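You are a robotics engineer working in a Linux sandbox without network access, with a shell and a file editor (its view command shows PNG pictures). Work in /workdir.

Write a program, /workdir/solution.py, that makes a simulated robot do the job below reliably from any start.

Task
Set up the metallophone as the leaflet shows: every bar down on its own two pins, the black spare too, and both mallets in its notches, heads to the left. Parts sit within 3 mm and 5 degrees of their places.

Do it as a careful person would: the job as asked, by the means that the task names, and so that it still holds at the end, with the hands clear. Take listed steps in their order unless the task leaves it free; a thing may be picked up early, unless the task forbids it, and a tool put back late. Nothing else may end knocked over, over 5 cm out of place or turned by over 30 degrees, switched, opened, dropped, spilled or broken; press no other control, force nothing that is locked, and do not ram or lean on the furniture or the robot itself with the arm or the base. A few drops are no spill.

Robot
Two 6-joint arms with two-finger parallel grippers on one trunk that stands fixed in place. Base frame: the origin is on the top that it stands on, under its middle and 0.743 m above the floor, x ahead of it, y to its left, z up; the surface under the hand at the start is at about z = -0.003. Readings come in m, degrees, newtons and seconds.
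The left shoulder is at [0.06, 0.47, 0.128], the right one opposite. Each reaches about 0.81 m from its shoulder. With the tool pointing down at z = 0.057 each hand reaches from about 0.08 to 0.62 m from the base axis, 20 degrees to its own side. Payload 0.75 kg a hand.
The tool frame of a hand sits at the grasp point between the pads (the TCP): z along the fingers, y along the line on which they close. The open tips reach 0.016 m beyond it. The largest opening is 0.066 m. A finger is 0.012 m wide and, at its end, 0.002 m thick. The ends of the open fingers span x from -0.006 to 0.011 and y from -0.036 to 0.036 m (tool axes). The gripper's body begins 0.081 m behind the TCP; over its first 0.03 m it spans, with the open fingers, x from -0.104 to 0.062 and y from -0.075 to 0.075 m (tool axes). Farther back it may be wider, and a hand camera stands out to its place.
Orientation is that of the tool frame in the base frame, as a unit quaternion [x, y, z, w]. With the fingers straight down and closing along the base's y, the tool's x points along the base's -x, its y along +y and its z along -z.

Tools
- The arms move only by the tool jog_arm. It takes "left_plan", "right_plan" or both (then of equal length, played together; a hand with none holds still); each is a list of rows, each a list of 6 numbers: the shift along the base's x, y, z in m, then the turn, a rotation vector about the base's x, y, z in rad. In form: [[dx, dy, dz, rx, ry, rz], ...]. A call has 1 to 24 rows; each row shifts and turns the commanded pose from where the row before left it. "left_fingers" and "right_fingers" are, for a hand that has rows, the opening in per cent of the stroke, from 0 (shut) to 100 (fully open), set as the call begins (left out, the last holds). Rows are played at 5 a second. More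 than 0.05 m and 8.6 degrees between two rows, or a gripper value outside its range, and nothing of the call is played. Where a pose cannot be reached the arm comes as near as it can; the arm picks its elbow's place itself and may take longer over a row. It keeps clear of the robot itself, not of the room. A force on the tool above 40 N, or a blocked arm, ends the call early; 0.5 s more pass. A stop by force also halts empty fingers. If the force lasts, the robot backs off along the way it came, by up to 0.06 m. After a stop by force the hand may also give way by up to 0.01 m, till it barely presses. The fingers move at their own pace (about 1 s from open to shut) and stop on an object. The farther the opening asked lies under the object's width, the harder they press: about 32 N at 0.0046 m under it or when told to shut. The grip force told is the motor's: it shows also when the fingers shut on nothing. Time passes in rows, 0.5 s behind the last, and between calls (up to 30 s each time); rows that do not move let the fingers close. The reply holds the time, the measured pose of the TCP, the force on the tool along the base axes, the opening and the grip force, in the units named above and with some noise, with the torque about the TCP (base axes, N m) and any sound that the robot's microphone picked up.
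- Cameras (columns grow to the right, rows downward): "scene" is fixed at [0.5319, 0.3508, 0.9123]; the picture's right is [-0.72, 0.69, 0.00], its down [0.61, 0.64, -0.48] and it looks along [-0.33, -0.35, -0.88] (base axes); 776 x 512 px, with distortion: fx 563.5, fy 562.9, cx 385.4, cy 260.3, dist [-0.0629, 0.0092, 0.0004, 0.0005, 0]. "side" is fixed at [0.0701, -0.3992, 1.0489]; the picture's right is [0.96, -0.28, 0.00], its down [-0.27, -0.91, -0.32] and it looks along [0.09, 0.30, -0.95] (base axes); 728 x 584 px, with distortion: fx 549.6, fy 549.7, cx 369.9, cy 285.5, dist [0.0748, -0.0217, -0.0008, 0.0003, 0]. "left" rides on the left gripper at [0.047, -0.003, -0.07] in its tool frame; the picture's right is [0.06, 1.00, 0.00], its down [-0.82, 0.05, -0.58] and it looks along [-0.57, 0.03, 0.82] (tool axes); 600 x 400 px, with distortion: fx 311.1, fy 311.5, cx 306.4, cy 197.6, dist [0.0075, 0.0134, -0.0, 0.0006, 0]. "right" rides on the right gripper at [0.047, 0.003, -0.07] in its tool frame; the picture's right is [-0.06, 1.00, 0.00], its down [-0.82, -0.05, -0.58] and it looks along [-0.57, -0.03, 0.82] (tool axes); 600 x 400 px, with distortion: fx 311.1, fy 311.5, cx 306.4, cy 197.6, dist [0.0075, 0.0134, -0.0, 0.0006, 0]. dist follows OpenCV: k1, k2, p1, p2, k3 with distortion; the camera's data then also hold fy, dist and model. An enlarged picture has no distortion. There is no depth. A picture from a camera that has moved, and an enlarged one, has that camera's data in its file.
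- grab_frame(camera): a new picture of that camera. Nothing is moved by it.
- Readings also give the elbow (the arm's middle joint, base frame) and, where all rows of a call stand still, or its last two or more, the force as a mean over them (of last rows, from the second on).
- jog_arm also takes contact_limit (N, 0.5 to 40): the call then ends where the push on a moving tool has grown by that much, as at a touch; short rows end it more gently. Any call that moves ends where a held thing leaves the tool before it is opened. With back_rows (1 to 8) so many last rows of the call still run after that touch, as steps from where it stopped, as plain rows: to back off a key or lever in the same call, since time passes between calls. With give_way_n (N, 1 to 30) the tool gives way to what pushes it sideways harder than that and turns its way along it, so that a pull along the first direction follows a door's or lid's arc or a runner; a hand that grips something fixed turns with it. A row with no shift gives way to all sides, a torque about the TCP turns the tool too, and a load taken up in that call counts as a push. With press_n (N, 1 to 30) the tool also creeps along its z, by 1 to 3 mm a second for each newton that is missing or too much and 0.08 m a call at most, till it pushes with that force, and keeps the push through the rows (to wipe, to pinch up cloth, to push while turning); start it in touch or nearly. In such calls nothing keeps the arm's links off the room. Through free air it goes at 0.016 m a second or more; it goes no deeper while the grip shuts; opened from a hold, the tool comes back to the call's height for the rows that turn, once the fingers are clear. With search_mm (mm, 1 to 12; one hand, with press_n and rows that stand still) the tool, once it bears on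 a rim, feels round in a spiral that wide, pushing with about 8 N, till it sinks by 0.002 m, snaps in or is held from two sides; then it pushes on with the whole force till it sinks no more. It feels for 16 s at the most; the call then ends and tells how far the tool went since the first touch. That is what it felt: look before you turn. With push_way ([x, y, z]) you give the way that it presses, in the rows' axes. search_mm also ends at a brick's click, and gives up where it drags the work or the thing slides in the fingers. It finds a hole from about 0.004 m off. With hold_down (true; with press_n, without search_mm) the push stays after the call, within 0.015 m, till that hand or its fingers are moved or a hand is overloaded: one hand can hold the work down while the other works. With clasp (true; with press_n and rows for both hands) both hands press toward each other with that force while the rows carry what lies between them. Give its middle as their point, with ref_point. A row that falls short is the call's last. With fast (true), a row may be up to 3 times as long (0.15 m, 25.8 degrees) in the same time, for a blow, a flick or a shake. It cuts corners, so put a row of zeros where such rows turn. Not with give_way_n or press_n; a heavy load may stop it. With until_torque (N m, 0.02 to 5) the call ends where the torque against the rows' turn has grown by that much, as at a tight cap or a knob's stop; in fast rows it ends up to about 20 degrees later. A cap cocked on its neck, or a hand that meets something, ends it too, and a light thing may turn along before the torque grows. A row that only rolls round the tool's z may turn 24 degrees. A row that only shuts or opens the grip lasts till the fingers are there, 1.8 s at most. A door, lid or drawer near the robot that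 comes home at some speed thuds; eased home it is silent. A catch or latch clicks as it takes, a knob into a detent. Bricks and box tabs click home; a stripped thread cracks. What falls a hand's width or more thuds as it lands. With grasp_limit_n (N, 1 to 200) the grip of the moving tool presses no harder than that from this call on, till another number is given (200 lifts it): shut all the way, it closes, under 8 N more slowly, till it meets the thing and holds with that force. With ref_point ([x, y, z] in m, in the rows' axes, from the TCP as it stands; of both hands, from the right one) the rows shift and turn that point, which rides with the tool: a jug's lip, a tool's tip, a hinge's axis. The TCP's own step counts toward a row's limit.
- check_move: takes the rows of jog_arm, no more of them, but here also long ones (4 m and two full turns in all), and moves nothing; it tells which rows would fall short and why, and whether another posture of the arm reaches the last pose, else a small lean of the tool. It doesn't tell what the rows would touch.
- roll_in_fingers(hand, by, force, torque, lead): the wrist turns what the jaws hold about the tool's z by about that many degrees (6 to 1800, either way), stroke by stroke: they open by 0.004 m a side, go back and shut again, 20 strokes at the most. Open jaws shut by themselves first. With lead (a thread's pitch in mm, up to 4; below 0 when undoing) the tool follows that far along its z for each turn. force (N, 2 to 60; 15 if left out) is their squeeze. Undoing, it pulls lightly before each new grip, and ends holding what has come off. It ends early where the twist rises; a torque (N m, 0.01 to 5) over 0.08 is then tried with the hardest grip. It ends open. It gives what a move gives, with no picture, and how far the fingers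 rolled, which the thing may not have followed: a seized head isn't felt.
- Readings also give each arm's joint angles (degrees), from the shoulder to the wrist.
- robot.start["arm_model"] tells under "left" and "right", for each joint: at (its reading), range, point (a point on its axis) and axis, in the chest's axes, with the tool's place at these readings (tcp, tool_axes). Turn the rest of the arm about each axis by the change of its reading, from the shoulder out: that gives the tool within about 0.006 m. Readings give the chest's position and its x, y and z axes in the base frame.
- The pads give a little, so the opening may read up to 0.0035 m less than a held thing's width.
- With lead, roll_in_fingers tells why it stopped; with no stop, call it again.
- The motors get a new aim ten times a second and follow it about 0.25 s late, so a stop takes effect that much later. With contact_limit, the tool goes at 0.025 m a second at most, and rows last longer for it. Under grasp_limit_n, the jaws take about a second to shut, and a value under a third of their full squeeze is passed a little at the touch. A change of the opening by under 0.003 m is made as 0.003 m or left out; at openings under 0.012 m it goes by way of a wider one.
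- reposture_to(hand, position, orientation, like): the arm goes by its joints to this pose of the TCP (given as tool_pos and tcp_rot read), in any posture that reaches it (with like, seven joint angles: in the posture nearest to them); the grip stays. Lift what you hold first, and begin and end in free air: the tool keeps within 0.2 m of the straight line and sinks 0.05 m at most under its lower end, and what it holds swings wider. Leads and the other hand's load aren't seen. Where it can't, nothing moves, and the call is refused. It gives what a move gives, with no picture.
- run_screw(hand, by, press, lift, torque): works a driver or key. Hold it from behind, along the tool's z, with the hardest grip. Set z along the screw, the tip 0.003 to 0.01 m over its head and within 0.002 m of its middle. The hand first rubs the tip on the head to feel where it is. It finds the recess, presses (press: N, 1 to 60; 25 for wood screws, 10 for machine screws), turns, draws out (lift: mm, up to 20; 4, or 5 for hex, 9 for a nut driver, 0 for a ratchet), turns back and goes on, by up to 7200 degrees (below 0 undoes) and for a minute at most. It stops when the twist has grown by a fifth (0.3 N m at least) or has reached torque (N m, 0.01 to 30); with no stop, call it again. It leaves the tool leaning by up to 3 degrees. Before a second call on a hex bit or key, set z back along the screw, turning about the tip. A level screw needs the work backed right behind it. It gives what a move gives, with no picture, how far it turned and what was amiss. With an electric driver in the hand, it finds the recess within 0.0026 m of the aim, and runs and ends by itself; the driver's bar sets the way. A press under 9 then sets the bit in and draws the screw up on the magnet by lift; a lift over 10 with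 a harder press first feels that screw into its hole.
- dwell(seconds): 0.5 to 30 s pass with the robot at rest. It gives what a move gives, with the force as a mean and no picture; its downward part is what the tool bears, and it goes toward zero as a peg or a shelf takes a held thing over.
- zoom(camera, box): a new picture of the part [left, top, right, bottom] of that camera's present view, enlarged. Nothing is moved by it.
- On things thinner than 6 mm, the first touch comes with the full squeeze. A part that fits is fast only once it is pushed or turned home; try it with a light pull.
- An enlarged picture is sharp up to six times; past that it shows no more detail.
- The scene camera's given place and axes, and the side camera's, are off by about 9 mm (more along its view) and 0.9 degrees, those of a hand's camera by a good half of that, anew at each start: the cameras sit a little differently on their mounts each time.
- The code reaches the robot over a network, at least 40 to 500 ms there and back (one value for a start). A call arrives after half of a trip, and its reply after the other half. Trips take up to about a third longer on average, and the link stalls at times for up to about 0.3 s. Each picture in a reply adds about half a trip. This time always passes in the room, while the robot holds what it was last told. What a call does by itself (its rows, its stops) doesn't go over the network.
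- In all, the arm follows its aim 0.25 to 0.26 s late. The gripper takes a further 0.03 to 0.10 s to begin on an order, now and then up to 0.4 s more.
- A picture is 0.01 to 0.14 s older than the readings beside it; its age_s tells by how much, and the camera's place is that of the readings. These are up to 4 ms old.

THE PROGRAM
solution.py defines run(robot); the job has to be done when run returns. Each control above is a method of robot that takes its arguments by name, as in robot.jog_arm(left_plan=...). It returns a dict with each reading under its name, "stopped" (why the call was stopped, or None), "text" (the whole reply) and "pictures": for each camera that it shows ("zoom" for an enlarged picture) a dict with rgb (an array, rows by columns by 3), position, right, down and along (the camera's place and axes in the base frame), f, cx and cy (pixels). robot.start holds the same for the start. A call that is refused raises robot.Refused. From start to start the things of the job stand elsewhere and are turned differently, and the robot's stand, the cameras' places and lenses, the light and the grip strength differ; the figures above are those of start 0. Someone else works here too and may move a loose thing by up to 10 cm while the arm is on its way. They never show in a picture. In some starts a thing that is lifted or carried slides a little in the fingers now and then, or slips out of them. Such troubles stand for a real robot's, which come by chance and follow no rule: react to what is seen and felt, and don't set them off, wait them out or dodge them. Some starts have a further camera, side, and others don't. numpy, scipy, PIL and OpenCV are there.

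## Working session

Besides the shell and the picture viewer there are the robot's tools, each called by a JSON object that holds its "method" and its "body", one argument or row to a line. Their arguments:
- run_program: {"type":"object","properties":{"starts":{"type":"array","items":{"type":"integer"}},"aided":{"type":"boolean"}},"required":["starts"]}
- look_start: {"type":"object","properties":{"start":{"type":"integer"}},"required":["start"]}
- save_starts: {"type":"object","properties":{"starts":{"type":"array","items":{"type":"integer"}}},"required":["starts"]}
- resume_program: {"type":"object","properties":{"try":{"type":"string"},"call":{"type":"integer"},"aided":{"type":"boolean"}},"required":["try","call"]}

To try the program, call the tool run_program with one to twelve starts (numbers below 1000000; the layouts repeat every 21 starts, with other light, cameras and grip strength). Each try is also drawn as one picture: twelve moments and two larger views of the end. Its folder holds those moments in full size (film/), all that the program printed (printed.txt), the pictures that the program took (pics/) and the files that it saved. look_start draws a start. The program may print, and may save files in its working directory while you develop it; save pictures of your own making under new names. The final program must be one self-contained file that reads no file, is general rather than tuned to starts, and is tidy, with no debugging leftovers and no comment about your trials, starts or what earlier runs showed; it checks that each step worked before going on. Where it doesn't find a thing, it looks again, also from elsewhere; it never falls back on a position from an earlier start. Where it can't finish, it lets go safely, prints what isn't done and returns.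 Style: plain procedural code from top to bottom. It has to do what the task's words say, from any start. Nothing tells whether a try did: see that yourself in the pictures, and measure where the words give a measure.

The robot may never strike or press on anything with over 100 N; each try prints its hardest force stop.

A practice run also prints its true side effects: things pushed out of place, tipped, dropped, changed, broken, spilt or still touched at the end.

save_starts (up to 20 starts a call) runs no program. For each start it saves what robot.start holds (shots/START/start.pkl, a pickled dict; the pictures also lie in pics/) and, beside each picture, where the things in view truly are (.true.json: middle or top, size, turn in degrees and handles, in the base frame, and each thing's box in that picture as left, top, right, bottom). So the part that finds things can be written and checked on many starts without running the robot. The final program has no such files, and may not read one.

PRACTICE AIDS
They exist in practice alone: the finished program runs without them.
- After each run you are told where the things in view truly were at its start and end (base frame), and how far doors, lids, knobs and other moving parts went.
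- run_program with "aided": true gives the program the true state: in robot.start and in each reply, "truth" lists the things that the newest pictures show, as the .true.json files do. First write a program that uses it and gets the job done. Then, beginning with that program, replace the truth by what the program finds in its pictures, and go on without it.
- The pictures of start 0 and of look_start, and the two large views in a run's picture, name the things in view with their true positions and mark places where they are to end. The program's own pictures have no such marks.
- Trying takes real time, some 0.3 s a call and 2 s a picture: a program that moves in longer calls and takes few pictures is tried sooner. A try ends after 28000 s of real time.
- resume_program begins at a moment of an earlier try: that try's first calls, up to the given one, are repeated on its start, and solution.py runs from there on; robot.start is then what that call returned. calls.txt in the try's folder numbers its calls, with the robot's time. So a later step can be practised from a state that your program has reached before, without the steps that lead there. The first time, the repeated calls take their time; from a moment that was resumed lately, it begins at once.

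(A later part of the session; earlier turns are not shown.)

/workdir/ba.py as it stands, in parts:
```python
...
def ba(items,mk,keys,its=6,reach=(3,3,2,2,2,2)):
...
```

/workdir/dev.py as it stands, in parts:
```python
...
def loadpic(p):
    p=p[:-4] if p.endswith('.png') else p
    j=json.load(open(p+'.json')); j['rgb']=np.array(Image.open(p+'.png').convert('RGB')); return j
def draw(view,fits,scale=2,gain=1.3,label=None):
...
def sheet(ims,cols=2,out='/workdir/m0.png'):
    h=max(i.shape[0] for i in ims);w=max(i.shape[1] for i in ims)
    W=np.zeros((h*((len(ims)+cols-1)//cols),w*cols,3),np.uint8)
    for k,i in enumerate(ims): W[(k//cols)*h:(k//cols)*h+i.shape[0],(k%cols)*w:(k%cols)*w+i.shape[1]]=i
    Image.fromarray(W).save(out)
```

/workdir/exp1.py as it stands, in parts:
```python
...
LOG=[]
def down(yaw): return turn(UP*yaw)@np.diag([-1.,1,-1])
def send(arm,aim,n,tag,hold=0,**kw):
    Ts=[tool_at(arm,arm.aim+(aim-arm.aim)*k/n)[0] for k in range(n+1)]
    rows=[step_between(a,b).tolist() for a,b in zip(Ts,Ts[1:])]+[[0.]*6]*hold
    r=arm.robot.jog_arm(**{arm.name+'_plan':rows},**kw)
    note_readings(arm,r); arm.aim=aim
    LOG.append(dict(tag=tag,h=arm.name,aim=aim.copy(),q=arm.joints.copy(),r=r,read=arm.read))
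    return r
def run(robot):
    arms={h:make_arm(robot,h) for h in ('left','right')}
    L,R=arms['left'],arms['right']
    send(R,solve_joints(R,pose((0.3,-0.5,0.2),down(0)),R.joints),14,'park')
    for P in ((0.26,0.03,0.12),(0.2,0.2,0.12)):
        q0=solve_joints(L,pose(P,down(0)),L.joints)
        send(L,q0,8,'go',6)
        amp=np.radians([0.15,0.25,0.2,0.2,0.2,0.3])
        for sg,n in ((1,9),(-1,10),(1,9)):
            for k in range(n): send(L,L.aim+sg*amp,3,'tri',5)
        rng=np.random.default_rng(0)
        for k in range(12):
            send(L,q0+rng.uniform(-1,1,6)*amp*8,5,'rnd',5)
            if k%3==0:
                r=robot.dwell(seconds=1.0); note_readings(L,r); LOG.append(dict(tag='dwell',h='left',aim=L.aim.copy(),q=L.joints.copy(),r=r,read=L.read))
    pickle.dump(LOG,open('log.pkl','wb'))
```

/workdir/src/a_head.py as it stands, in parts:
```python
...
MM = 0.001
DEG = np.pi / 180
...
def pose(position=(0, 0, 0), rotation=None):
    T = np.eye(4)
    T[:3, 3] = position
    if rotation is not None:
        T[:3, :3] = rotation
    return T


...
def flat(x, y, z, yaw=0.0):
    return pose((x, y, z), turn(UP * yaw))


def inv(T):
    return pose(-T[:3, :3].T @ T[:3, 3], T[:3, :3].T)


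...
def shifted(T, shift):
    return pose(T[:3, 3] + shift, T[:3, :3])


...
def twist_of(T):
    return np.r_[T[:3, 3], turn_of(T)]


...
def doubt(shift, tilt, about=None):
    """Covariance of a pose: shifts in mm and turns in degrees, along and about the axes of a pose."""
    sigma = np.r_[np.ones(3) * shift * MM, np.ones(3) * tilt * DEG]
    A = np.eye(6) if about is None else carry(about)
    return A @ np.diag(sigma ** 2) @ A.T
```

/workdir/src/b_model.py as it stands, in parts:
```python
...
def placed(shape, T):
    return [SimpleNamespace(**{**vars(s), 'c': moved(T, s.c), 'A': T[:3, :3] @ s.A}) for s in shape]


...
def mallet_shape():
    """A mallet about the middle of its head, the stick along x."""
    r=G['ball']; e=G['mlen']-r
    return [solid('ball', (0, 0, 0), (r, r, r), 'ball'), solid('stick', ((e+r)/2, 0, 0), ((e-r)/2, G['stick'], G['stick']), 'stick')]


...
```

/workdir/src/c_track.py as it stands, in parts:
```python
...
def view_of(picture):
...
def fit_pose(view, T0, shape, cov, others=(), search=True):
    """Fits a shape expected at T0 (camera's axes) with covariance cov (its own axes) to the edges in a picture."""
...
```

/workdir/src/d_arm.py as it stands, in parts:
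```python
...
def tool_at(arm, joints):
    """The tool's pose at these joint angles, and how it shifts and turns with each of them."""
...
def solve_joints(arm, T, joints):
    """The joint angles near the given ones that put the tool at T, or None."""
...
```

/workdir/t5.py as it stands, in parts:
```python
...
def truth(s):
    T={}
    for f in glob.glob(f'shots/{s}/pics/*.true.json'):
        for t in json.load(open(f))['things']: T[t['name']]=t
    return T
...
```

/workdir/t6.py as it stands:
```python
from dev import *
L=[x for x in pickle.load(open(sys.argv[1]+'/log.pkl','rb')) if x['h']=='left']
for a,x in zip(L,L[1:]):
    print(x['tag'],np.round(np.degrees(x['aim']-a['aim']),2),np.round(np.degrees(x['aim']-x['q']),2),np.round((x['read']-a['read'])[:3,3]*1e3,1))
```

```bash
cd /workdir; python3 t6.py runs/010_start12 | head -76
```

```text
tri [0.15 0.25 0.2  0.2  0.2  0.3 ] [-0.12  0.7  -1.35  0.49  0.67  0.09] [-0.5 -0.9 -3. ]
tri [0.15 0.25 0.2  0.2  0.2  0.3 ] [ 0.02  0.55 -1.57  0.62  0.41 -0.06] [-1.7  3.2 -5.4]
tri [0.15 0.25 0.2  0.2  0.2  0.3 ] [ 0.13  0.48 -1.36  0.69  0.37  0.22] [-1.1  0.5 -2.6]
tri [0.15 0.25 0.2  0.2  0.2  0.3 ] [ 0.18  0.33 -1.04  0.65  0.24  0.35] [-1.8  0.  -2.6]
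tri [0.15 0.25 0.2  0.2  0.2  0.3 ] [ 0.14  0.34 -0.9   0.75  0.34 -0.1 ] [-2.1 -0.1 -2.3]
tri [0.15 0.25 0.2  0.2  0.2  0.3 ] [ 0.03  0.52 -0.69  0.65  0.36 -0.12] [-3.1 -0.7 -0.5]
tri [0.15 0.25 0.2  0.2  0.2  0.3 ] [ 0.19  0.46 -0.73  0.48  0.19  0.15] [-2.1  1.8 -3.5]
tri [0.15 0.25 0.2  0.2  0.2  0.3 ] [ 0.15  0.44 -0.99  0.68 -0.09  0.15] [-3.   3.1 -4.3]
tri [0.15 0.25 0.2  0.2  0.2  0.3 ] [ 0.15  0.69 -0.92  0.73  0.56  0.21] [-1.3 -1.6 -0.8]
tri [-0.15 -0.25 -0.2  -0.2  -0.2  -0.3 ] [ 0.04  0.16 -0.95  0.45  0.06 -0.04] [-0.1  0.4 -1.3]
tri [-0.15 -0.25 -0.2  -0.2  -0.2  -0.3 ] [-0.14 -0.09 -1.1   0.41  0.62 -0.27] [ 1.5 -2.5 -0.1]
tri [-0.15 -0.25 -0.2  -0.2  -0.2  -0.3 ] [-0.29 -0.33 -1.08  0.29  0.34 -0.36] [ 0.5 -0.6  1.2]
tri [-0.15 -0.25 -0.2  -0.2  -0.2  -0.3 ] [-0.41 -0.52 -1.28  0.17  0.22 -0.3 ] [ 0.6 -0.1  0.5]
tri [-0.15 -0.25 -0.2  -0.2  -0.2  -0.3 ] [-0.49 -0.81 -1.26  0.36  0.12 -0.49] [ 2.3 -0.5  0.7]
tri [-0.15 -0.25 -0.2  -0.2  -0.2  -0.3 ] [-0.56 -0.96 -1.22  0.22  0.35 -0.49] [ 1.9 -2.1  1.8]
tri [-0.15 -0.25 -0.2  -0.2  -0.2  -0.3 ] [-0.6  -1.14 -0.98  0.47  0.09 -0.54] [ 3.  -0.7  2.7]
tri [-0.15 -0.25 -0.2  -0.2  -0.2  -0.3 ] [-0.7  -0.96 -1.21  0.49  0.45 -0.72] [ 1.8 -1.4  3.4]
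tri [-0.15 -0.25 -0.2  -0.2  -0.2  -0.3 ] [-0.57 -1.12 -1.11  0.28  0.48 -0.63] [ 3.  -1.1  2.2]
tri [-0.15 -0.25 -0.2  -0.2  -0.2  -0.3 ] [-0.68 -0.71 -1.15  0.44  0.37 -0.83] [ 2.  -0.5  6.3]
tri [0.15 0.25 0.2  0.2  0.2  0.3 ] [-0.5  -0.46 -0.96  0.53  0.52 -0.48] [-0.2  0.1  0. ]
tri [0.15 0.25 0.2  0.2  0.2  0.3 ] [-0.31 -0.22 -0.86  0.4   0.44 -0.08] [-1.3  1.  -0.6]
tri [0.15 0.25 0.2  0.2  0.2  0.3 ] [-0.23  0.07 -0.88  0.62  0.2  -0.31] [-1.5  2.1 -0.7]
tri [0.15 0.25 0.2  0.2  0.2  0.3 ] [-0.05  0.29 -0.66  0.59  0.06  0.18] [-0.9  0.8 -0.1]
tri [0.15 0.25 0.2  0.2  0.2  0.3 ] [ 0.08  0.4  -1.02  0.49  0.47 -0.18] [-1.9  1.2 -4. ]
tri [0.15 0.25 0.2  0.2  0.2  0.3 ] [ 0.19  0.6  -0.99  0.53  0.7   0.23] [-1.1  0.3 -1.3]
tri [0.15 0.25 0.2  0.2  0.2  0.3 ] [ 0.16  0.5  -0.71  0.56  0.34  0.14] [-2.6  0.7 -2.3]
tri [0.15 0.25 0.2  0.2  0.2  0.3 ] [ 0.06  0.4  -0.65  0.52  0.07  0.01] [-3.6  1.1 -3.4]
tri [0.15 0.25 0.2  0.2  0.2  0.3 ] [ 0.21  0.19 -0.88  0.56  0.36  0.35] [-1.3  1.6 -5.9]
rnd [-0.87 -2.92 -3.07 -3.15 -0.6  -0.42] [-0.37 -1.25 -0.83  0.28 -0.03 -0.15] [17.4 -9.2 27.7]
dwell [0. 0. 0. 0. 0. 0.] [-0.37 -1.25 -0.83  0.28 -0.03 -0.15] [0. 0. 0.]
rnd [-0.07  1.84  1.61  2.94  0.01 -4.37] [-0.45  0.2  -0.2   0.56  0.29 -0.55] [-9.7 -0.7 -8.3]
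rnd [ 0.6  -2.78  0.6  -2.43  0.15  2.59] [ 0.13 -0.9  -0.71  0.26  0.47  0.4 ] [4.7 7.  8.4]
rnd [-1.34  1.56 -2.24 -0.16 -0.62  0.51] [-0.64  0.46 -1.43  0.48  0.18 -0.06] [ 8.7 -4.6  6.3]
dwell [0. 0. 0. 0. 0. 0.] [-0.64  0.46 -1.43  0.48  0.18 -0.06] [0. 0. 0.]
rnd [ 0.76 -0.16  3.1   2.74  0.05  0.02] [ 0.11  0.22 -0.91  0.41  0.41  0.07] [-13.3   5.8 -14. ]
rnd [ 0.18  0.02 -2.76 -0.83 -0.51 -1.63] [ 0.26  0.24 -1.72  0.36  0.43 -0.58] [ 6.6 -8.5  9.9]
rnd [-0.49  2.    2.56 -1.16  0.15  0.06] [-0.23  0.78 -0.84  0.49  0.38 -0.2 ] [  0.5   9.6 -20.6]
dwell [0. 0. 0. 0. 0. 0.] [-0.23  0.78 -0.84  0.49  0.38 -0.2 ] [0. 0. 0.]
rnd [ 0.26 -2.21 -1.74  1.7  -1.1   1.45] [ 0.02 -0.52 -1.8   0.73  0.47  0.14] [-1.4 -9.4 11.3]
rnd [-1.22  1.98  1.27 -2.08  2.08 -2.71] [-0.36  0.59 -0.67  0.1   0.29 -0.27] [ 7.3 13.  -7.7]
rnd [ 0.61 -2.73 -1.08  1.78 -2.07 -0.03] [ 0.16 -1.05 -1.24  0.54  0.18 -0.26] [ -0.9 -10.8  11.5]
dwell [0. 0. 0. 0. 0. 0.] [ 0.16 -1.05 -1.24  0.54  0.18 -0.26] [0. 0. 0.]
rnd [ 0.16  0.19 -1.15 -0.69  0.22  2.98] [ 0.13 -0.8  -1.15  0.21  0.28  0.28] [ 1.8 -4.7  6.9]
rnd [-0.49  2.97  0.88 -1.52  1.06  1.22] [-0.36  0.57 -0.6   0.23  0.42 -0.03] [  2.7   6.7 -15.2]
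go [ -2.24 -34.66  45.84   1.26 -12.93  -5.02] [-0.6   0.09 -0.39  0.5  -0.11 -0.67] [-69.5 167.2   9.5]
tri [0.15 0.25 0.2  0.2  0.2  0.3 ] [-0.42  0.41 -0.43  0.54  0.06 -0.17] [-1.   1.1 -0.8]
tri [0.15 0.25 0.2  0.2  0.2  0.3 ] [-0.26  0.54 -0.25  0.45 -0.12 -0.55] [-1.4  0.9 -0.7]
tri [0.15 0.25 0.2  0.2  0.2  0.3 ] [-0.28  0.8  -0.26  0.7  -0.33 -0.44] [-1.8  2.  -0.9]
tri [0.15 0.25 0.2  0.2  0.2  0.3 ] [-0.13  0.99 -0.21  0.4  -0.28 -0.19] [-2.1  0.5 -1. ]
tri [0.15 0.25 0.2  0.2  0.2  0.3 ] [-0.12  0.88 -0.17  0.75 -0.12 -0.53] [-0.7  0.9 -2.6]
tri [0.15 0.25 0.2  0.2  0.2  0.3 ] [-0.18  0.84 -0.16  0.59 -0.37 -0.42] [-3.2  1.4 -2.2]
tri [0.15 0.25 0.2  0.2  0.2  0.3 ] [-0.17  0.89 -0.25  0.44 -0.07 -0.25] [-2.3  0.4 -2.4]
tri [0.15 0.25 0.2  0.2  0.2  0.3 ] [-0.09  1.04 -0.33  0.62 -0.01 -0.12] [-1.3  1.7 -1.7]
tri [0.15 0.25 0.2  0.2  0.2  0.3 ] [-0.08  0.75 -0.19  0.65 -0.27 -0.35] [-2.1  1.4 -2.8]
tri [-0.15 -0.25 -0.2  -0.2  -0.2  -0.3 ] [-0.2   0.5  -0.38  0.41 -0.12 -0.6 ] [ 0.6 -1.1 -0.1]
tri [-0.15 -0.25 -0.2  -0.2  -0.2  -0.3 ] [-0.34  0.24 -0.57  0.39 -0.12 -0.62] [ 0.9 -0.4 -0.1]
tri [-0.15 -0.25 -0.2  -0.2  -0.2  -0.3 ] [-0.36  0.05 -0.66  0.5  -0.25 -0.45] [ 1.9 -0.1  0.8]
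tri [-0.15 -0.25 -0.2  -0.2  -0.2  -0.3 ] [-0.42 -0.08 -0.67  0.21 -0.29 -0.62] [ 0.9 -1.4  1.4]
tri [-0.15 -0.25 -0.2  -0.2  -0.2  -0.3 ] [-0.58  0.26 -0.89  0.37 -0.14 -0.5 ] [ 1.6 -0.7  2.8]
tri [-0.15 -0.25 -0.2  -0.2  -0.2  -0.3 ] [-0.58 -0.04 -0.82  0.18 -0.31 -0.66] [ 1.4 -1.1  1. ]
tri [-0.15 -0.25 -0.2  -0.2  -0.2  -0.3 ] [-0.77  0.14 -0.99  0.55  0.05 -0.87] [ 2.5 -1.3  2.2]
tri [-0.15 -0.25 -0.2  -0.2  -0.2  -0.3 ] [-0.57 -0.11 -0.8   0.48 -0.24 -0.76] [ 2.8 -0.7  1.9]
tri [-0.15 -0.25 -0.2  -0.2  -0.2  -0.3 ] [-0.61  0.02 -0.79  0.34 -0.1  -0.39] [ 1.8 -1.8  2.9]
tri [-0.15 -0.25 -0.2  -0.2  -0.2  -0.3 ] [-0.76  0.15 -0.88  0.63 -0.42 -0.77] [1.5 0.5 2.5]
tri [0.15 0.25 0.2  0.2  0.2  0.3 ] [-0.61  0.37 -0.65  0.44 -0.02 -0.43] [-0.7 -1.3  0. ]
tri [0.15 0.25 0.2  0.2  0.2  0.3 ] [-0.36  0.63 -0.48  0.37 -0.06 -0.05] [-0.8  0.7 -0.1]
tri [0.15 0.25 0.2  0.2  0.2  0.3 ] [-0.31  0.74 -0.32  0.51 -0.34 -0.4 ] [-1.5  1.4 -0.9]
tri [0.15 0.25 0.2  0.2  0.2  0.3 ] [-0.16  0.73 -0.22  0.65 -0.2  -0.19] [-0.5  0.6 -1.8]
tri [0.15 0.25 0.2  0.2  0.2  0.3 ] [-0.02  0.71 -0.14  0.51 -0.28 -0.34] [-1.8  1.  -1.9]
tri [0.15 0.25 0.2  0.2  0.2  0.3 ] [-0.09  0.97 -0.21  0.75 -0.17 -0.27] [-1.7  1.2 -1.2]
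tri [0.15 0.25 0.2  0.2  0.2  0.3 ] [-0.11  1.   -0.16  0.49 -0.57 -0.32] [-3.5  1.6 -1.7]
tri [0.15 0.25 0.2  0.2  0.2  0.3 ] [ 0.01  0.99  0.03  0.62 -0.51 -0.13] [-0.6  0.4 -1.3]
tri [0.15 0.25 0.2  0.2  0.2  0.3 ] [-0.11  0.86 -0.02  0.6  -0.39 -0.48] [-2.7  0.7 -3. ]
rnd [-0.87 -2.92 -3.07 -3.15 -0.6  -0.42] [-0.67  0.05 -0.94  0.32 -0.42 -0.71] [16.1 -7.9 20.9]
dwell [0. 0. 0. 0. 0. 0.] [-0.66  0.04 -0.93  0.32 -0.42 -0.69] [0.1 0.  0. ]
rnd [-0.07  1.84  1.61  2.94  0.01 -4.37] [-0.57  0.93 -0.01  0.44 -0.35 -0.58] [-9.1 -0.5 -8.4]
```

```bash
cd /workdir; python3 - <<'EOF'
s=open('exp1.py').read()
s=s[:s.index("    for P in ((0.26")]+'''    q0=solve_joints(L,pose((0.26,0.03,0.24),down(0)),L.joints)
    send(L,q0,8,'go',6)
    def cart(d,n,tag,hold=5,**kw):
        send(L,solve_joints(L,shifted(tool_at(L,L.aim)[0],np.array(d)*MM),L.aim),n,tag,hold,**kw)
    cart((0,0,-15),5,'pre')
    for d in (0.02,0.1,0.3,0.8):
        for k in range(8): cart((0,0,-d),1,f's{d}')
    for k in range(8): cart((0,0,-4),19,'slow')
    for k in range(8): cart((0,0,-4),1,'fast')
    for k in range(8): cart((0,0,-4),2,'cl',contact_limit=20)
    cart((0,0,100),6,'up');cart((0,0,-15),5,'pre')
    for k in range(6): cart((0,0,-15),15,'mid')
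    pickle.dump(LOG,open('log.pkl','wb'))
'''
open('exp1.py','w').write(s)
EOF
cat src/a_head.py src/d_arm.py exp1.py > solution.py
cat > t6.py <<'EOF'
from dev import *
L=[x for x in pickle.load(open(sys.argv[1]+'/log.pkl','rb')) if x['h']=='left']
for a,x in zip(L,L[1:]):
    print(x['tag'],round(x['r']['time']-a['r']['time'],1),np.round(np.degrees(x['aim']-x['q']),2),np.round((x['read']-a['read'])[:3,3]*1e3,1))
EOF
```

```text
(no output)
```

{"method": "run_program", "body": {
  "starts": [12],
  "aided": true
}}

```text
start 12: the program ran to its end; ended at 190 s after 67 calls; force stops 0; side effects: none; picture: runs/011_start12/film.png
truly, at the start (base frame, m): metallophone frame middle [0.21, -0.036, 0.028], turned -80.0 degrees; long red bar middle [0.181, 0.29, 0.017], turned 19.0 degrees; long orange bar middle [0.308, -0.353, 0.017], turned -5.0 degrees; long yellow bar middle [0.308, 0.334, 0.017], turned 19.0 degrees; long green bar middle [0.487, -0.369, 0.017], turned -5.0 degrees; long teal bar middle [0.096, 0.261, 0.017], turned 19.0 degrees; long blue bar middle [0.398, -0.361, 0.017], turned -5.0 degrees; long purple bar middle [0.351, 0.349, 0.017], turned 19.0 degrees; short red bar middle [0.443, -0.365, 0.017], turned -5.0 degrees; short orange bar middle [0.223, 0.305, 0.017], turned 19.0 degrees; short yellow bar middle [0.263, -0.349, 0.017], turned -5.0 degrees; short green bar middle [0.532, -0.373, 0.017], turned -5.0 degrees; short teal bar middle [0.138, 0.275, 0.017], turned 19.0 degrees; short blue bar middle [0.353, -0.357, 0.017], turned -5.0 degrees; spare black bar middle [0.266, 0.32, 0.017], turned 19.0 degrees; ball mallet middle [0.369, -0.028, 0.02], turned -80.0 degrees
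truly, at the end (base frame, m): metallophone frame middle [0.21, -0.036, 0.028], turned -80.0 degrees; long red bar middle [0.181, 0.29, 0.017], turned 19.0 degrees; long orange bar middle [0.308, -0.353, 0.017], turned -5.0 degrees; long yellow bar middle [0.308, 0.334, 0.017], turned 19.0 degrees; long green bar middle [0.487, -0.369, 0.017], turned -5.0 degrees; long teal bar middle [0.096, 0.261, 0.017], turned 19.0 degrees; long blue bar middle [0.398, -0.361, 0.017], turned -5.0 degrees; long purple bar middle [0.351, 0.349, 0.017], turned 19.0 degrees; short red bar middle [0.443, -0.365, 0.017], turned -5.0 degrees; short orange bar middle [0.223, 0.305, 0.017], turned 19.0 degrees; short yellow bar middle [0.263, -0.349, 0.017], turned -5.0 degrees; short green bar middle [0.532, -0.373, 0.017], turned -5.0 degrees; short teal bar middle [0.138, 0.275, 0.017], turned 19.0 degrees; short blue bar middle [0.353, -0.357, 0.017], turned -5.0 degrees; spare black bar middle [0.266, 0.32, 0.017], turned 19.0 degrees; ball mallet middle [0.369, -0.028, 0.02], turned -80.0 degrees
```

```bash
cd /workdir; python3 t6.py runs/011_start12 | head -76
```

```text
pre 2.8 [-0.38 -0.55 -1.28  0.58  0.83  0.06] [  0.6  -2.  -24.2]
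s0.02 2.0 [-0.38 -0.55 -1.27  0.58  0.83  0.06] [0. 0. 0.]
s0.02 2.1 [-0.38 -0.55 -1.27  0.58  0.82  0.06] [0. 0. 0.]
s0.02 2.0 [-0.38 -0.55 -1.26  0.58  0.82  0.06] [0. 0. 0.]
s0.02 2.0 [-0.38 -0.55 -1.26  0.58  0.81  0.06] [0. 0. 0.]
s0.02 2.1 [-0.38 -0.55 -1.25  0.58  0.81  0.06] [0. 0. 0.]
s0.02 2.0 [-0.38 -0.55 -1.25  0.58  0.8   0.06] [0. 0. 0.]
s0.02 2.1 [-0.38 -0.55 -1.24  0.58  0.8   0.06] [0. 0. 0.]
s0.02 2.0 [-0.38 -0.56 -1.24  0.58  0.79  0.06] [0. 0. 0.]
s0.1 2.1 [-0.38 -0.56 -1.21  0.58  0.77  0.06] [0. 0. 0.]
s0.1 2.0 [-0.38 -0.57 -1.18  0.58  0.75  0.06] [0. 0. 0.]
s0.1 2.1 [-0.34 -0.61 -1.11  0.53  0.57  0.1 ] [ 0.   0.4 -0.1]
s0.1 2.0 [-0.34 -0.62 -1.08  0.53  0.55  0.1 ] [0. 0. 0.]
s0.1 2.1 [-0.33 -0.68 -0.95  0.53  0.48  0.1 ] [ 0.1 -0.2  0. ]
s0.1 2.1 [-0.33 -0.69 -0.92  0.53  0.46  0.1 ] [0. 0. 0.]
s0.1 2.0 [-0.33 -0.69 -0.89  0.53  0.44  0.1 ] [0. 0. 0.]
s0.1 2.1 [-0.36 -0.62 -1.    0.58  0.62  0.2 ] [ 0.1 -0.2  0. ]
s0.3 2.0 [-0.36 -0.63 -0.92  0.58  0.55  0.2 ] [0. 0. 0.]
s0.3 2.0 [-0.36 -0.72 -0.77  0.54  0.6   0.18] [ 0.1 -0.7 -0.3]
s0.3 2.1 [-0.36 -0.73 -0.69  0.54  0.53  0.18] [0. 0. 0.]
s0.3 2.1 [-0.36 -0.79 -0.54  0.54  0.44  0.19] [ 0.1 -0.1  0. ]
s0.3 2.1 [-0.42 -0.74 -0.81  0.64  0.71  0.14] [-0.1 -0.2 -1.3]
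s0.3 2.1 [-0.42 -0.75 -0.73  0.64  0.64  0.14] [0. 0. 0.]
s0.3 2.0 [-0.39 -0.69 -1.06  0.58  0.75  0.05] [-0.2  0.6 -1.4]
s0.3 2.0 [-0.39 -0.76 -0.88  0.58  0.64  0.05] [ 0.1 -0.2  0. ]
s0.8 2.0 [-0.38 -0.8  -0.8   0.53  0.71  0.04] [ 0.1 -0.5 -0.8]
s0.8 2.1 [-0.38 -0.84 -0.59  0.53  0.54  0.04] [0. 0. 0.]
s0.8 2.0 [-0.38 -0.93 -0.35  0.53  0.38  0.05] [ 0.1 -0.2 -0.3]
s0.8 2.1 [-0.4  -1.04 -0.42  0.63  0.36  0.04] [ 0.1  0.2 -2.1]
s0.8 2.0 [-0.38 -1.04 -0.26  0.58  0.31  0.05] [ 0.1 -0.2  0. ]
s0.8 2.1 [-0.36 -1.02 -0.55  0.52  0.42  0.06] [-0.2  0.4 -2.1]
s0.8 2.0 [-0.36 -0.98 -0.67  0.52  0.5   0.05] [-0.1  0.1 -1.1]
s0.8 2.1 [-0.36 -0.92 -0.65  0.52  0.42  0.06] [-0.1  0.3 -0.2]
slow 5.7 [-0.39 -0.87 -0.52  0.58  0.39  0.03] [ 0.  -0.1 -2.9]
slow 5.6 [-0.44 -0.87 -0.33  0.64  0.35 -0.03] [-0.1 -0.4 -3. ]
slow 5.6 [-0.41 -0.86 -0.42  0.63  0.43 -0.01] [ 0.2  0.2 -4.4]
slow 5.7 [-0.41 -0.68 -0.78  0.58  0.47 -0.02] [-0.7  1.1 -4.4]
slow 5.6 [-0.4  -0.83 -0.43  0.58  0.26 -0.02] [ 0.2 -0.4 -3.4]
slow 5.7 [-0.42 -0.8  -0.59  0.62  0.29 -0.05] [-0.2  0.5 -4.6]
slow 5.6 [-0.41 -0.71 -0.58  0.57  0.3  -0.04] [-0.1  0.1 -3.2]
slow 5.7 [-0.41 -0.7  -0.68  0.62  0.28 -0.06] [-0.1  0.5 -4.4]
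fast 2.0 [-0.45 -0.66 -0.34  0.63  0.15 -0.1 ] [ 0.  -0.7 -1.9]
fast 2.0 [-0.4  -0.78 -0.19  0.57 -0.03 -0.05] [ 0.2  0.2 -4.2]
fast 2.1 [-0.41 -0.81 -0.03  0.57 -0.16 -0.08] [-0.1 -0.1 -3.4]
fast 2.0 [-0.46 -0.63 -0.74  0.62  0.27 -0.13] [-0.7  1.1 -6.2]
fast 2.1 [-0.43 -0.55 -0.5   0.53  0.16  0.01] [ 0.1 -0.4 -2.1]
fast 2.0 [-0.44 -0.54 -0.87  0.57  0.41 -0.13] [-0.2  0.6 -5.8]
fast 2.1 [-0.41 -0.52 -0.78  0.53  0.4  -0.1 ] [ 0.2 -0.2 -3.4]
fast 2.0 [-0.44 -0.46 -0.6   0.59  0.31 -0.15] [ 0.  -0.3 -2.5]
cl 2.2 [-0.45 -0.39 -0.4   0.54  0.15 -0.04] [-0.1 -0.2 -2.4]
cl 2.3 [-0.4  -0.29 -0.71  0.54  0.37 -0.  ] [ 0.1  0.7 -4.8]
cl 2.2 [-0.47 -0.2  -0.83  0.6   0.54 -0.2 ] [-0.3 -0.2 -3.8]
cl 2.3 [-0.43 -0.07 -0.69  0.55  0.37 -0.16] [ 0.1  0.1 -2.2]
cl 2.3 [-0.48  0.01 -0.66  0.61  0.42 -0.22] [-0.1 -0.3 -3.2]
cl 2.3 [-0.44  0.12 -0.75  0.57  0.5  -0.07] [ 0.1  0.2 -3.5]
cl 2.2 [-0.42  0.18 -0.53  0.52  0.33 -0.17] [ 0.1 -0.3 -2.4]
cl 2.2 [-0.41  0.33 -0.62  0.47  0.38 -0.03] [-0.1  0.2 -3.2]
up 3.1 [-0.37  0.25 -0.79  0.56  0.16 -0.17] [ 0.3  0.8 98.5]
pre 2.8 [-0.38 -0.4   0.27  0.55 -0.25 -0.09] [  0.9  -2.2 -15. ]
mid 4.8 [-0.4  -0.81  0.08  0.53 -0.16 -0.15] [ -0.2  -0.2 -19.5]
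mid 4.9 [-0.42 -0.84 -0.09  0.57 -0.07 -0.08] [ -0.2   0.4 -16.1]
mid 4.8 [-0.47 -0.86 -0.13  0.62 -0.11 -0.16] [ -0.4   0.4 -15.4]
mid 4.9 [-0.44 -0.69 -0.17  0.58 -0.13 -0.16] [ -0.2   0.5 -13.8]
mid 4.8 [-0.43 -0.34 -0.63  0.53  0.08 -0.05] [ -0.6   1.3 -14.4]
mid 4.9 [-0.43  0.15 -0.15  0.46 -0.18 -0.06] [ 0.2 -1.2 -8.3]
```

```bash
cd /workdir; python3 - <<'EOF'
s=open('exp1.py').read()
s=s[:s.index("    q0=solve_joints(L,pose((0.26")]+'''    q0=solve_joints(L,pose((0.26,0.03,0.15),down(0)),L.joints)
    send(L,q0,8,'go',6)
    def cart(d,n,tag,hold=5,**kw):
        send(L,solve_joints(L,shifted(tool_at(L,L.aim)[0],np.array(d)*MM),L.aim),n,tag,hold,**kw)
    cart((0,0,-40),10,'pre')
    for j in (0,3,4,5):
        for sg,n in ((1,7),(-1,9),(1,7)):
            for k in range(n):
                d=np.zeros(6); d[j]=sg*0.15*DEG*(1.5 if j in (0,5) else 1)
                send(L,L.aim+d,2,f'j{j}',4)
    pickle.dump(LOG,open('log.pkl','wb'))
'''
open('exp1.py','w').write(s)
EOF
cat src/a_head.py src/d_arm.py exp1.py > solution.py
cat > t6.py <<'EOF'
from dev import *
L=[x for x in pickle.load(open(sys.argv[1]+'/log.pkl','rb')) if x['h']=='left']
for a,x in zip(L,L[1:]):
    print(x['tag'],np.round(np.degrees(x['aim']-a['aim']).sum(),2),np.round(np.degrees(x['aim']-x['q']),2),np.round((x['read']-a['read'])[:3,3]*1e3,1),np.round(np.array(x['r']['left_joint angles'])-a['r']['left_joint angles'],1)[[0,1,3,4,5,6]])
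EOF
```

```text
(no output)
```

{"method": "run_program", "body": {
  "starts": [12],
  "aided": true
}}

```text
start 12: the program ran to its end; ended at 200 s after 95 calls; force stops 0; side effects: none; picture: runs/012_start12/film.png
truly, at the start (base frame, m): metallophone frame middle [0.21, -0.036, 0.028], turned -80.0 degrees; long red bar middle [0.181, 0.29, 0.017], turned 19.0 degrees; long orange bar middle [0.308, -0.353, 0.017], turned -5.0 degrees; long yellow bar middle [0.308, 0.334, 0.017], turned 19.0 degrees; long green bar middle [0.487, -0.369, 0.017], turned -5.0 degrees; long teal bar middle [0.096, 0.261, 0.017], turned 19.0 degrees; long blue bar middle [0.398, -0.361, 0.017], turned -5.0 degrees; long purple bar middle [0.351, 0.349, 0.017], turned 19.0 degrees; short red bar middle [0.443, -0.365, 0.017], turned -5.0 degrees; short orange bar middle [0.223, 0.305, 0.017], turned 19.0 degrees; short yellow bar middle [0.263, -0.349, 0.017], turned -5.0 degrees; short green bar middle [0.532, -0.373, 0.017], turned -5.0 degrees; short teal bar middle [0.138, 0.275, 0.017], turned 19.0 degrees; short blue bar middle [0.353, -0.357, 0.017], turned -5.0 degrees; spare black bar middle [0.266, 0.32, 0.017], turned 19.0 degrees; ball mallet middle [0.369, -0.028, 0.02], turned -80.0 degrees
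truly, at the end (base frame, m): metallophone frame middle [0.21, -0.036, 0.028], turned -80.0 degrees; long red bar middle [0.181, 0.29, 0.017], turned 19.0 degrees; long orange bar middle [0.308, -0.353, 0.017], turned -5.0 degrees; long yellow bar middle [0.308, 0.334, 0.017], turned 19.0 degrees; long green bar middle [0.487, -0.369, 0.017], turned -5.0 degrees; long teal bar middle [0.096, 0.261, 0.017], turned 19.0 degrees; long blue bar middle [0.398, -0.361, 0.017], turned -5.0 degrees; long purple bar middle [0.351, 0.349, 0.017], turned 19.0 degrees; short red bar middle [0.443, -0.365, 0.017], turned -5.0 degrees; short orange bar middle [0.223, 0.305, 0.017], turned 19.0 degrees; short yellow bar middle [0.263, -0.349, 0.017], turned -5.0 degrees; short green bar middle [0.532, -0.373, 0.017], turned -5.0 degrees; short teal bar middle [0.138, 0.275, 0.017], turned 19.0 degrees; short blue bar middle [0.353, -0.357, 0.017], turned -5.0 degrees; spare black bar middle [0.266, 0.32, 0.017], turned 19.0 degrees; ball mallet middle [0.369, -0.028, 0.02], turned -80.0 degrees
```

```bash
cd /workdir; python3 t6.py runs/012_start12 | sed 's/  */ /g'
```

```text
pre -0.0 [-0.35 0.56 -0.86 0.43 0.49 -0.1 ] [ 0.8 -3.5 -37.4] [ 0. 1.3 5.2 0. -7.2 0. ]
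j0 0.22 [-0.15 0.49 -0.91 0.52 0.39 -0.36] [-0.1 0.6 -0.8] [0. 0. 0.1 0. 0. 0.3]
j0 0.22 [ 0.08 0.51 -0.95 0.42 0.37 -0.45] [-0.4 0.1 -0.1] [0. 0. 0. 0.1 0. 0. ]
j0 0.22 [ 0.11 0.36 -0.86 0.36 0.28 -0.3 ] [-1.7 -0.8 -0.8] [0.2 0.2 0. 0. 0.1 0. ]
j0 0.22 [ 0.17 0.34 -0.99 0.37 0.68 -0.47] [-0.9 -1.3 -0.8] [ 0.2 0. 0.1 0. -0.4 0. ]
j0 0.22 [ 0.02 0.37 -1.02 0.37 0.68 -0.49] [-2.9 -1.1 0.1] [0.3 0. 0. 0. 0. 0. ]
j0 0.22 [ 0.07 0.19 -1.02 0.48 0.04 -0.34] [-1.9 1.7 -1.5] [ 0.2 0.2 -0.1 -0.2 0.7 0. ]
j0 0.22 [ 0.08 0.25 -1.17 0.57 0.79 -0.46] [-0.6 -2.4 -0.3] [ 0.2 0. 0.1 0. -0.7 0. ]
j0 -0.22 [-0.15 0.22 -1.36 0.51 0.86 -0.46] [-0.5 0.5 -1.2] [ 0. 0. 0.2 0. -0.1 0. ]
j0 -0.22 [-0.35 0.25 -1.31 0.54 0.42 -0.44] [-0.2 1.3 0.5] [ 0. 0. -0.1 0. 0.5 0. ]
j0 -0.22 [-0.57 0.25 -1.31 0.54 0.42 -0.44] [0. 0. 0.] [0. 0. 0. 0. 0. 0.]
j0 -0.22 [-0.58 0.24 -1.11 0.54 0.24 -0.33] [1.8 0.5 0.9] [-0.2 0. -0.1 0.1 0.1 -0.1]
j0 -0.22 [-0.66 0.27 -1.17 0.54 0.26 -0.31] [1. 0.6 0. ] [-0.2 0. 0. 0. 0. 0. ]
j0 -0.22 [-0.75 0.25 -1.14 0.54 0.25 -0.4 ] [1.1 0.4 0. ] [-0.1 0. 0. 0. 0. 0. ]
j0 -0.22 [-0.56 0.27 -1.21 0.45 0.51 -0.31] [ 3.1 0.7 -0.2] [-0.4 -0.1 0. 0. -0.1 0. ]
j0 -0.22 [-0.63 0.14 -0.92 0.44 0.09 -0.27] [1.1 0.7 0.4] [-0.2 0.1 -0.2 0. 0.3 0. ]
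j0 -0.22 [-0.56 0.16 -0.97 0.44 0.12 -0.32] [ 2.2 1.1 -0.1] [-0.2 0. 0. 0. -0.1 0. ]
j0 0.22 [-0.34 0.16 -0.96 0.44 0.11 -0.32] [0. 0. 0.1] [0. 0. 0. 0. 0. 0.]
j0 0.22 [-0.1 0.2 -1.02 0.39 0.24 -0.3 ] [ 0. -0.2 0. ] [0. 0. 0. 0. 0. 0.]
j0 0.22 [-0.02 0.17 -0.97 0.62 0.57 -0.37] [ 0.2 -1.4 0. ] [ 0.1 0. 0. -0.2 -0.3 0.1]
j0 0.22 [ 0.01 0.2 -1.09 0.62 0.66 -0.34] [-1.6 -0.5 -0.4] [ 0.2 0. 0.1 0. -0.1 0. ]
j0 0.22 [ 0.04 0.14 -1.01 0.51 0.59 -0.4 ] [-1.8 -0.9 -0.1] [0.3 0. 0. 0. 0. 0. ]
j0 0.22 [-0.04 0.19 -1.09 0.62 0.67 -0.49] [-2. -0.8 0. ] [0.2 0. 0. 0. 0. 0.1]
j0 0.22 [-0.07 0.18 -1.1 0.62 0.68 -0.52] [-2. -0.9 -0.1] [0.3 0. 0. 0. 0. 0. ]
j3 0.15 [-0.07 0.18 -1.1 0.77 0.68 -0.52] [0. 0. 0.] [0. 0. 0. 0. 0. 0.]
j3 0.15 [-0.17 0.08 -0.92 0.76 0.66 -0.59] [-1. -1.2 0.1] [ 0. 0. 0. 0.3 -0.2 0. ]
j3 0.15 [-0.17 0.08 -0.92 0.91 0.66 -0.59] [0. 0. 0.] [0. 0. 0. 0. 0. 0.]
j3 0.15 [-0.1 0.08 -0.93 0.31 0.35 -0.13] [-2.2 0.3 -0.1] [ 0. 0. 0. 0.6 0.3 -0.3]
j3 0.15 [-0.11 0.07 -0.92 0.46 0.35 -0.15] [-0.1 -0.1 0. ] [0. 0. 0. 0. 0. 0.]
j3 0.15 [-0.17 0.13 -1.04 0.46 0.47 -0.29] [-1. -0.3 -0.1] [0. 0. 0. 0.3 0. 0. ]
j3 0.15 [-0.15 0.17 -1.07 0.56 0.57 -0.26] [ 0.1 -0.2 0.1] [ 0. 0. 0. 0. -0.1 0. ]
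j3 -0.15 [-0.16 0.15 -1.04 0.41 0.56 -0.26] [ 0. -0.1 0. ] [0. 0. 0. 0. 0. 0.]
j3 -0.15 [-0.15 0.17 -1.07 0.26 0.57 -0.26] [0. 0.1 0. ] [0. 0. 0. 0. 0. 0.]
j3 -0.15 [-0.12 0.07 -0.94 0.47 0.31 -0.19] [ 1.2 0.9 -0.1] [ 0. 0. 0. -0.4 0.2 0.1]
j3 -0.15 [-0.12 0.18 -1.14 0.32 0.4 -0.19] [-0.2 0.5 -0.1] [0. 0. 0. 0. 0.1 0. ]
j3 -0.15 [-0.11 0.11 -1.02 0.33 0.55 -0.21] [ 1. -0.7 0. ] [ 0. 0. 0. -0.2 -0.3 0. ]
j3 -0.15 [-0.11 0.13 -1.04 0.18 0.54 -0.21] [0. 0.1 0.1] [0. 0. 0. 0. 0. 0.]
j3 -0.15 [-0.11 0.13 -1.05 0.03 0.56 -0.21] [ 0. 0. -0.1] [0. 0. 0. 0. 0. 0.]
j3 -0.15 [-0.14 0.18 -1.04 0.56 0.41 -0.38] [1.7 1.2 0.5] [ 0. 0. 0. -0.7 0.1 0. ]
j3 -0.15 [-0.14 0.18 -1.04 0.41 0.41 -0.38] [0. 0. 0.] [0. 0. 0. 0. 0. 0.]
j3 0.15 [-0.14 0.18 -1.04 0.56 0.41 -0.38] [0. 0. 0.] [0. 0. 0. 0. 0. 0.]
j3 0.15 [-0.15 0.19 -1.05 0.71 0.42 -0.39] [-0.1 0. 0. ] [0. 0. 0. 0. 0. 0.]
j3 0.15 [-0.16 0.14 -1.08 0.6 0.5 -0.34] [-0.8 -0.5 -0.5] [0. 0. 0. 0.3 0. 0. ]
j3 0.15 [-0.16 0.14 -1.08 0.75 0.5 -0.34] [0. 0. 0.] [0. 0. 0. 0. 0. 0.]
j3 0.15 [-0.13 0.17 -1.08 0.59 0.6 -0.25] [-0.6 -0.6 0.2] [ 0. 0. 0. 0.3 -0.1 0. ]
j3 0.15 [-0.13 0.14 -1.08 0.74 0.62 -0.25] [ 0. -0.1 -0.2] [ 0. 0. 0.1 0. -0.1 0. ]
j3 0.15 [-0.13 0.14 -1.08 0.89 0.62 -0.25] [0. 0. 0.] [0. 0. 0. 0. 0. 0.]
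j4 0.15 [-0.14 0.14 -1.1 0.34 0.31 -0.38] [-2.5 0.8 -0.1] [0. 0. 0. 0.6 0.5 0. ]
j4 0.15 [-0.17 0.13 -1.04 0.4 0.56 -0.42] [ 0.2 -0.6 0.2] [ 0. 0. 0. 0. -0.2 0. ]
j4 0.15 [-0.17 0.14 -1.1 0.34 0.6 -0.41] [-0.4 0.5 -0.2] [0. 0. 0. 0. 0.3 0. ]
j4 0.15 [-0.17 0.14 -1.1 0.34 0.75 -0.41] [0. 0. 0.] [0. 0. 0. 0. 0. 0.]
j4 0.15 [-0.14 0.1 -1.03 0.28 0.73 -0.37] [-0.1 0.3 0. ] [0. 0. 0. 0. 0.1 0. ]
j4 0.15 [-0.14 0.1 -1.03 0.28 0.88 -0.37] [0. 0. 0.] [0. 0. 0. 0. 0. 0.]
j4 0.15 [-0.16 0.21 -1.16 0.5 0.27 -0.32] [-0.7 3.2 0.3] [ 0. 0. -0.1 -0.1 0.9 0. ]
j4 -0.15 [-0.11 0.11 -0.96 0.32 0.43 -0.23] [ 0.6 -1.9 0.2] [ 0. 0.1 0. 0. -0.5 0. ]
j4 -0.15 [-0.11 0.11 -0.96 0.32 0.28 -0.23] [0. 0. 0.] [ 0. -0.1 0. 0. 0. 0. ]
j4 -0.15 [-0.13 0.09 -0.91 0.36 0.01 -0.26] [-0.1 0.2 0. ] [0. 0. 0. 0. 0. 0.]
j4 -0.15 [-0.1 0.1 -0.89 0.28 0.29 -0.33] [ 0.6 -1.5 0.2] [ 0. 0. -0.1 0.1 -0.3 0. ]
j4 -0.15 [-0.11 0.11 -0.9 0.28 0.14 -0.34] [-0.1 0. 0. ] [0. 0. 0. 0. 0. 0.]
j4 -0.15 [-0.1 0.14 -0.96 0.28 0.02 -0.33] [0. 0.2 0. ] [0. 0. 0. 0. 0. 0.]
j4 -0.15 [-0.17 0.1 -0.92 0.35 0.27 -0.41] [ 0.3 -1.6 -0.1] [ 0. 0.1 0. 0. -0.4 0. ]
j4 -0.15 [-0.17 0.1 -0.92 0.35 0.12 -0.41] [0. 0. 0.] [0. 0. 0. 0. 0. 0.]
j4 -0.15 [-0.15 0.14 -0.97 0.57 0.08 -0.55] [0.9 0.2 0. ] [ 0. 0. 0. -0.2 -0.1 0.2]
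j4 0.15 [-0.14 0.09 -0.85 0.47 0.37 -0.52] [ 0.2 -1. 0.2] [ 0. 0. 0. 0. -0.3 0. ]
j4 0.15 [-0.12 0.11 -1.05 0.47 0.71 -0.5 ] [ 0. 0.3 -0.9] [ 0. 0. 0.2 0. -0.1 0. ]
j4 0.15 [-0.13 0.13 -1.1 0.47 0.87 -0.51] [-0.1 0.1 0. ] [0. 0. 0. 0. 0.1 0. ]
j4 0.15 [-0.14 0.11 -1.07 0.33 0.2 -0.37] [-1.6 2.3 0. ] [ 0. 0. 0. 0.2 0.7 -0.1]
j4 0.15 [-0.13 0.18 -1.18 0.33 0.39 -0.37] [-0.1 0.3 0. ] [0. 0. 0. 0. 0.1 0. ]
j4 0.15 [-0.13 0.18 -1.18 0.33 0.54 -0.37] [0. 0. 0.] [0. 0. 0. 0. 0. 0.]
j4 0.15 [-0.12 0.08 -1.02 0.3 0.13 -0.36] [-0.5 1.2 0. ] [0. 0. 0. 0. 0.4 0. ]
j5 0.22 [-0.14 0.16 -1.15 0.51 0.27 -0.19] [0.5 0.3 0. ] [ 0. 0. 0. -0.2 0. 0. ]
j5 0.22 [-0.14 0.16 -1.15 0.51 0.27 0.03] [0. 0. 0.] [0. 0. 0. 0. 0. 0.]
j5 0.22 [-0.12 0.08 -1.01 0.46 0.3 -0.05] [ 0.3 -0.7 0.1] [ 0. 0. 0. 0. -0.2 0.3]
j5 0.22 [-0.12 0.11 -1.06 0.48 0.59 0.28] [ 0.3 -0.7 -0.1] [ 0. 0. 0. 0. -0.2 0. ]
j5 0.22 [-0.12 0.1 -1.09 0.46 0.37 0.16] [-0.4 0.8 -0.2] [0. 0. 0. 0. 0.2 0.3]
j5 0.22 [-0.12 0.1 -1.09 0.46 0.37 0.27] [0. 0. 0.] [0. 0. 0. 0. 0.1 0.1]
j5 0.22 [-0.14 0.09 -0.78 0.5 -0.03 0.02] [0. 0. 1.5] [ 0. 0. -0.4 0. 0.4 0.5]
j5 -0.22 [-0.14 0.09 -0.78 0.5 -0.03 -0.21] [0. 0. 0.] [0. 0. 0. 0. 0. 0.]
j5 -0.22 [-0.14 0.02 -0.98 0.42 0.7 -0.3 ] [ 0.4 -1.6 -1.6] [ 0. 0. 0.3 0.1 -0.8 -0.1]
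j5 -0.22 [-0.17 0.02 -0.97 0.47 0.59 -0.56] [-0.2 0.3 0. ] [0. 0. 0. 0. 0.1 0. ]
j5 -0.22 [-0.13 0.02 -0.94 0.41 0.41 -0.85] [-0.1 0.5 0.2] [0. 0. 0. 0. 0.2 0. ]
j5 -0.22 [-0.15 -0.01 -0.89 0.45 0.03 -0.42] [-0.5 1. 0. ] [ 0. 0. 0. 0. 0.2 -0.6]
j5 -0.22 [-0.11 0.06 -0.96 0.34 -0.03 -0.59] [-0.2 0.4 0.3] [ 0. 0. -0.1 0. 0.2 0. ]
j5 -0.22 [-0.11 0.06 -0.96 0.34 -0.03 -0.81] [0. 0. 0.] [0. 0. 0. 0. 0. 0.]
j5 -0.22 [-0.1 0.01 -0.85 0.36 0.17 -0.57] [ 0.6 -1. 0.1] [ 0. 0. 0. 0. -0.3 -0.6]
j5 -0.22 [-0.13 0.05 -0.92 0.42 0.35 -0.84] [ 0.1 -0.3 0. ] [ 0. 0. 0. 0. -0.1 0. ]
j5 0.22 [-0.13 0.05 -0.92 0.42 0.35 -0.61] [0. 0. 0.] [0. 0. 0. 0. 0. 0.]
j5 0.22 [-0.13 0.05 -0.92 0.42 0.35 -0.39] [0. 0. 0.] [0. 0. 0. 0. 0. 0.]
j5 0.22 [-0.14 0.12 -1.05 0.36 0.26 -0.16] [-0.6 0.7 -0.1] [0. 0. 0. 0. 0.3 0. ]
j5 0.22 [-0.14 0.12 -1.05 0.36 0.26 0.07] [0. 0. 0.] [0. 0. 0. 0. 0. 0.]
j5 0.22 [-0.17 0.06 -0.92 0.62 0.17 -0.13] [0.7 0. 0.2] [ 0. 0. 0. -0.2 -0.1 0.6]
j5 0.22 [-0.17 0.06 -0.92 0.62 0.17 0.09] [0. 0. 0.] [0. 0. 0. 0. 0. 0.]
j5 0.22 [-0.17 0.05 -0.89 0.56 0.27 -0.13] [ 0. -0.5 0. ] [ 0. 0. 0. 0.1 -0.1 0.3]
```

```bash
cd /workdir; cat > t7.py <<'EOF'
from t5 import *
items=[];ims=[]
def rack(a=None):
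    return sum([placed(mallet_shape(),pose((G['m%d'%k]*MM,(k-0.5)*G['gap']*MM,0))) for k in (0,1)],[])
G.update(m0=0.0,m1=0.0,gap=31)
for s,D,names in ((18,'runs/006_start18/pics/',['015_zoom','063_left']),(6,'runs/005_start6/pics/',['024_right'])):
    t=truth(s)['ball mallet']; print(t)
    F=flat(*t['centre'],t['yaw']*DEG)@pose((-0.111,0,0))
    for n in names:
        v=view_of(loadpic(D+n)); T0=inv(v.T)@F
        dark=cv2.morphologyEx((v.rgb.max(2)<52).astype(np.uint8),cv2.MORPH_OPEN,np.ones((21,21))); v.hidden=cv2.dilate(dark,np.ones((7,7)))
        best=None
        for dy in (-0.015,0.015):
            T1=T0@pose((0,dy,0)); cov=doubt(8,2.5,inv(T1)@pose((0,-0.01,0.09))) if 'zoom' not in n else doubt(8,0.6,inv(T1))+doubt(3,1)
            f=fit_pose(v,T1,rack(),cov)
            if best is None or f.count>best.count: best=f
        print(n,best.support,best.count)
        its=[]
        for k in (0,1):
            Tm=best.T@pose((0,(k-0.5)*0.031,0)); cov=doubt([3,2,1],[0.01,0.5,1]); g=fit_pose(v,Tm,mallet_shape(),cov); its.append(g)
            print('  ',g.support,twist_of(inv(Tm)@g.T)*1000)
            items.append(dict(view=v,T=g.T,T0=g.T,cov=doubt(3,[0.01,1,1])))
        ims.append(draw(v,its,1))
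ba(items,lambda a:mallet_shape(),['ball','stick'])
sheet(ims,2)
EOF
python3 t7.py
```

```text
{'name': 'ball mallet', 'centre': [0.432, -0.035, 0.017], 'size': [0.244, 0.022, 0.022], 'yaw': -81.0, 'tilt': 9, 'foot_top_z': [0.005, 0.03], 'box': [-7, 96, 143, 116]}
015_zoom 0.30281665844410843 133.15899799474536
   0.3314605151980771 [-0.142 -0.021 -0.014 -0.     0.091 -0.046]
   0.35614445935854333 [ 1.678  4.396  0.121 -0.     0.123  0.397]
063_left 0.26048222575843333 71.55012442787495
   0.3341438870250983 [-1.018 -6.109 -0.316 -0.     0.012  1.702]
   0.4222634074023788 [ 0.045  0.068 -0.175 -0.    -0.028  0.249]
{'name': 'ball mallet', 'centre': [0.362, -0.063, 0.014], 'size': [0.244, 0.022, 0.022], 'yaw': -92.0, 'tilt': 9, 'foot_top_z': [0.002, 0.027]}
024_right 0.3486033933827277 86.78975565979694
   0.41753099253669773 [ 0.477 -2.993 -0.167  0.    -0.132  0.795]
   0.4481361919955399 [-0.023  1.272  0.062  0.002 -2.395 29.251]
ball=10.73(0.085) stick=3.497(0.029)
[np.float64(0.37), np.float64(0.47), np.float64(0.44), np.float64(0.63), np.float64(0.68), np.float64(0.75)]
```

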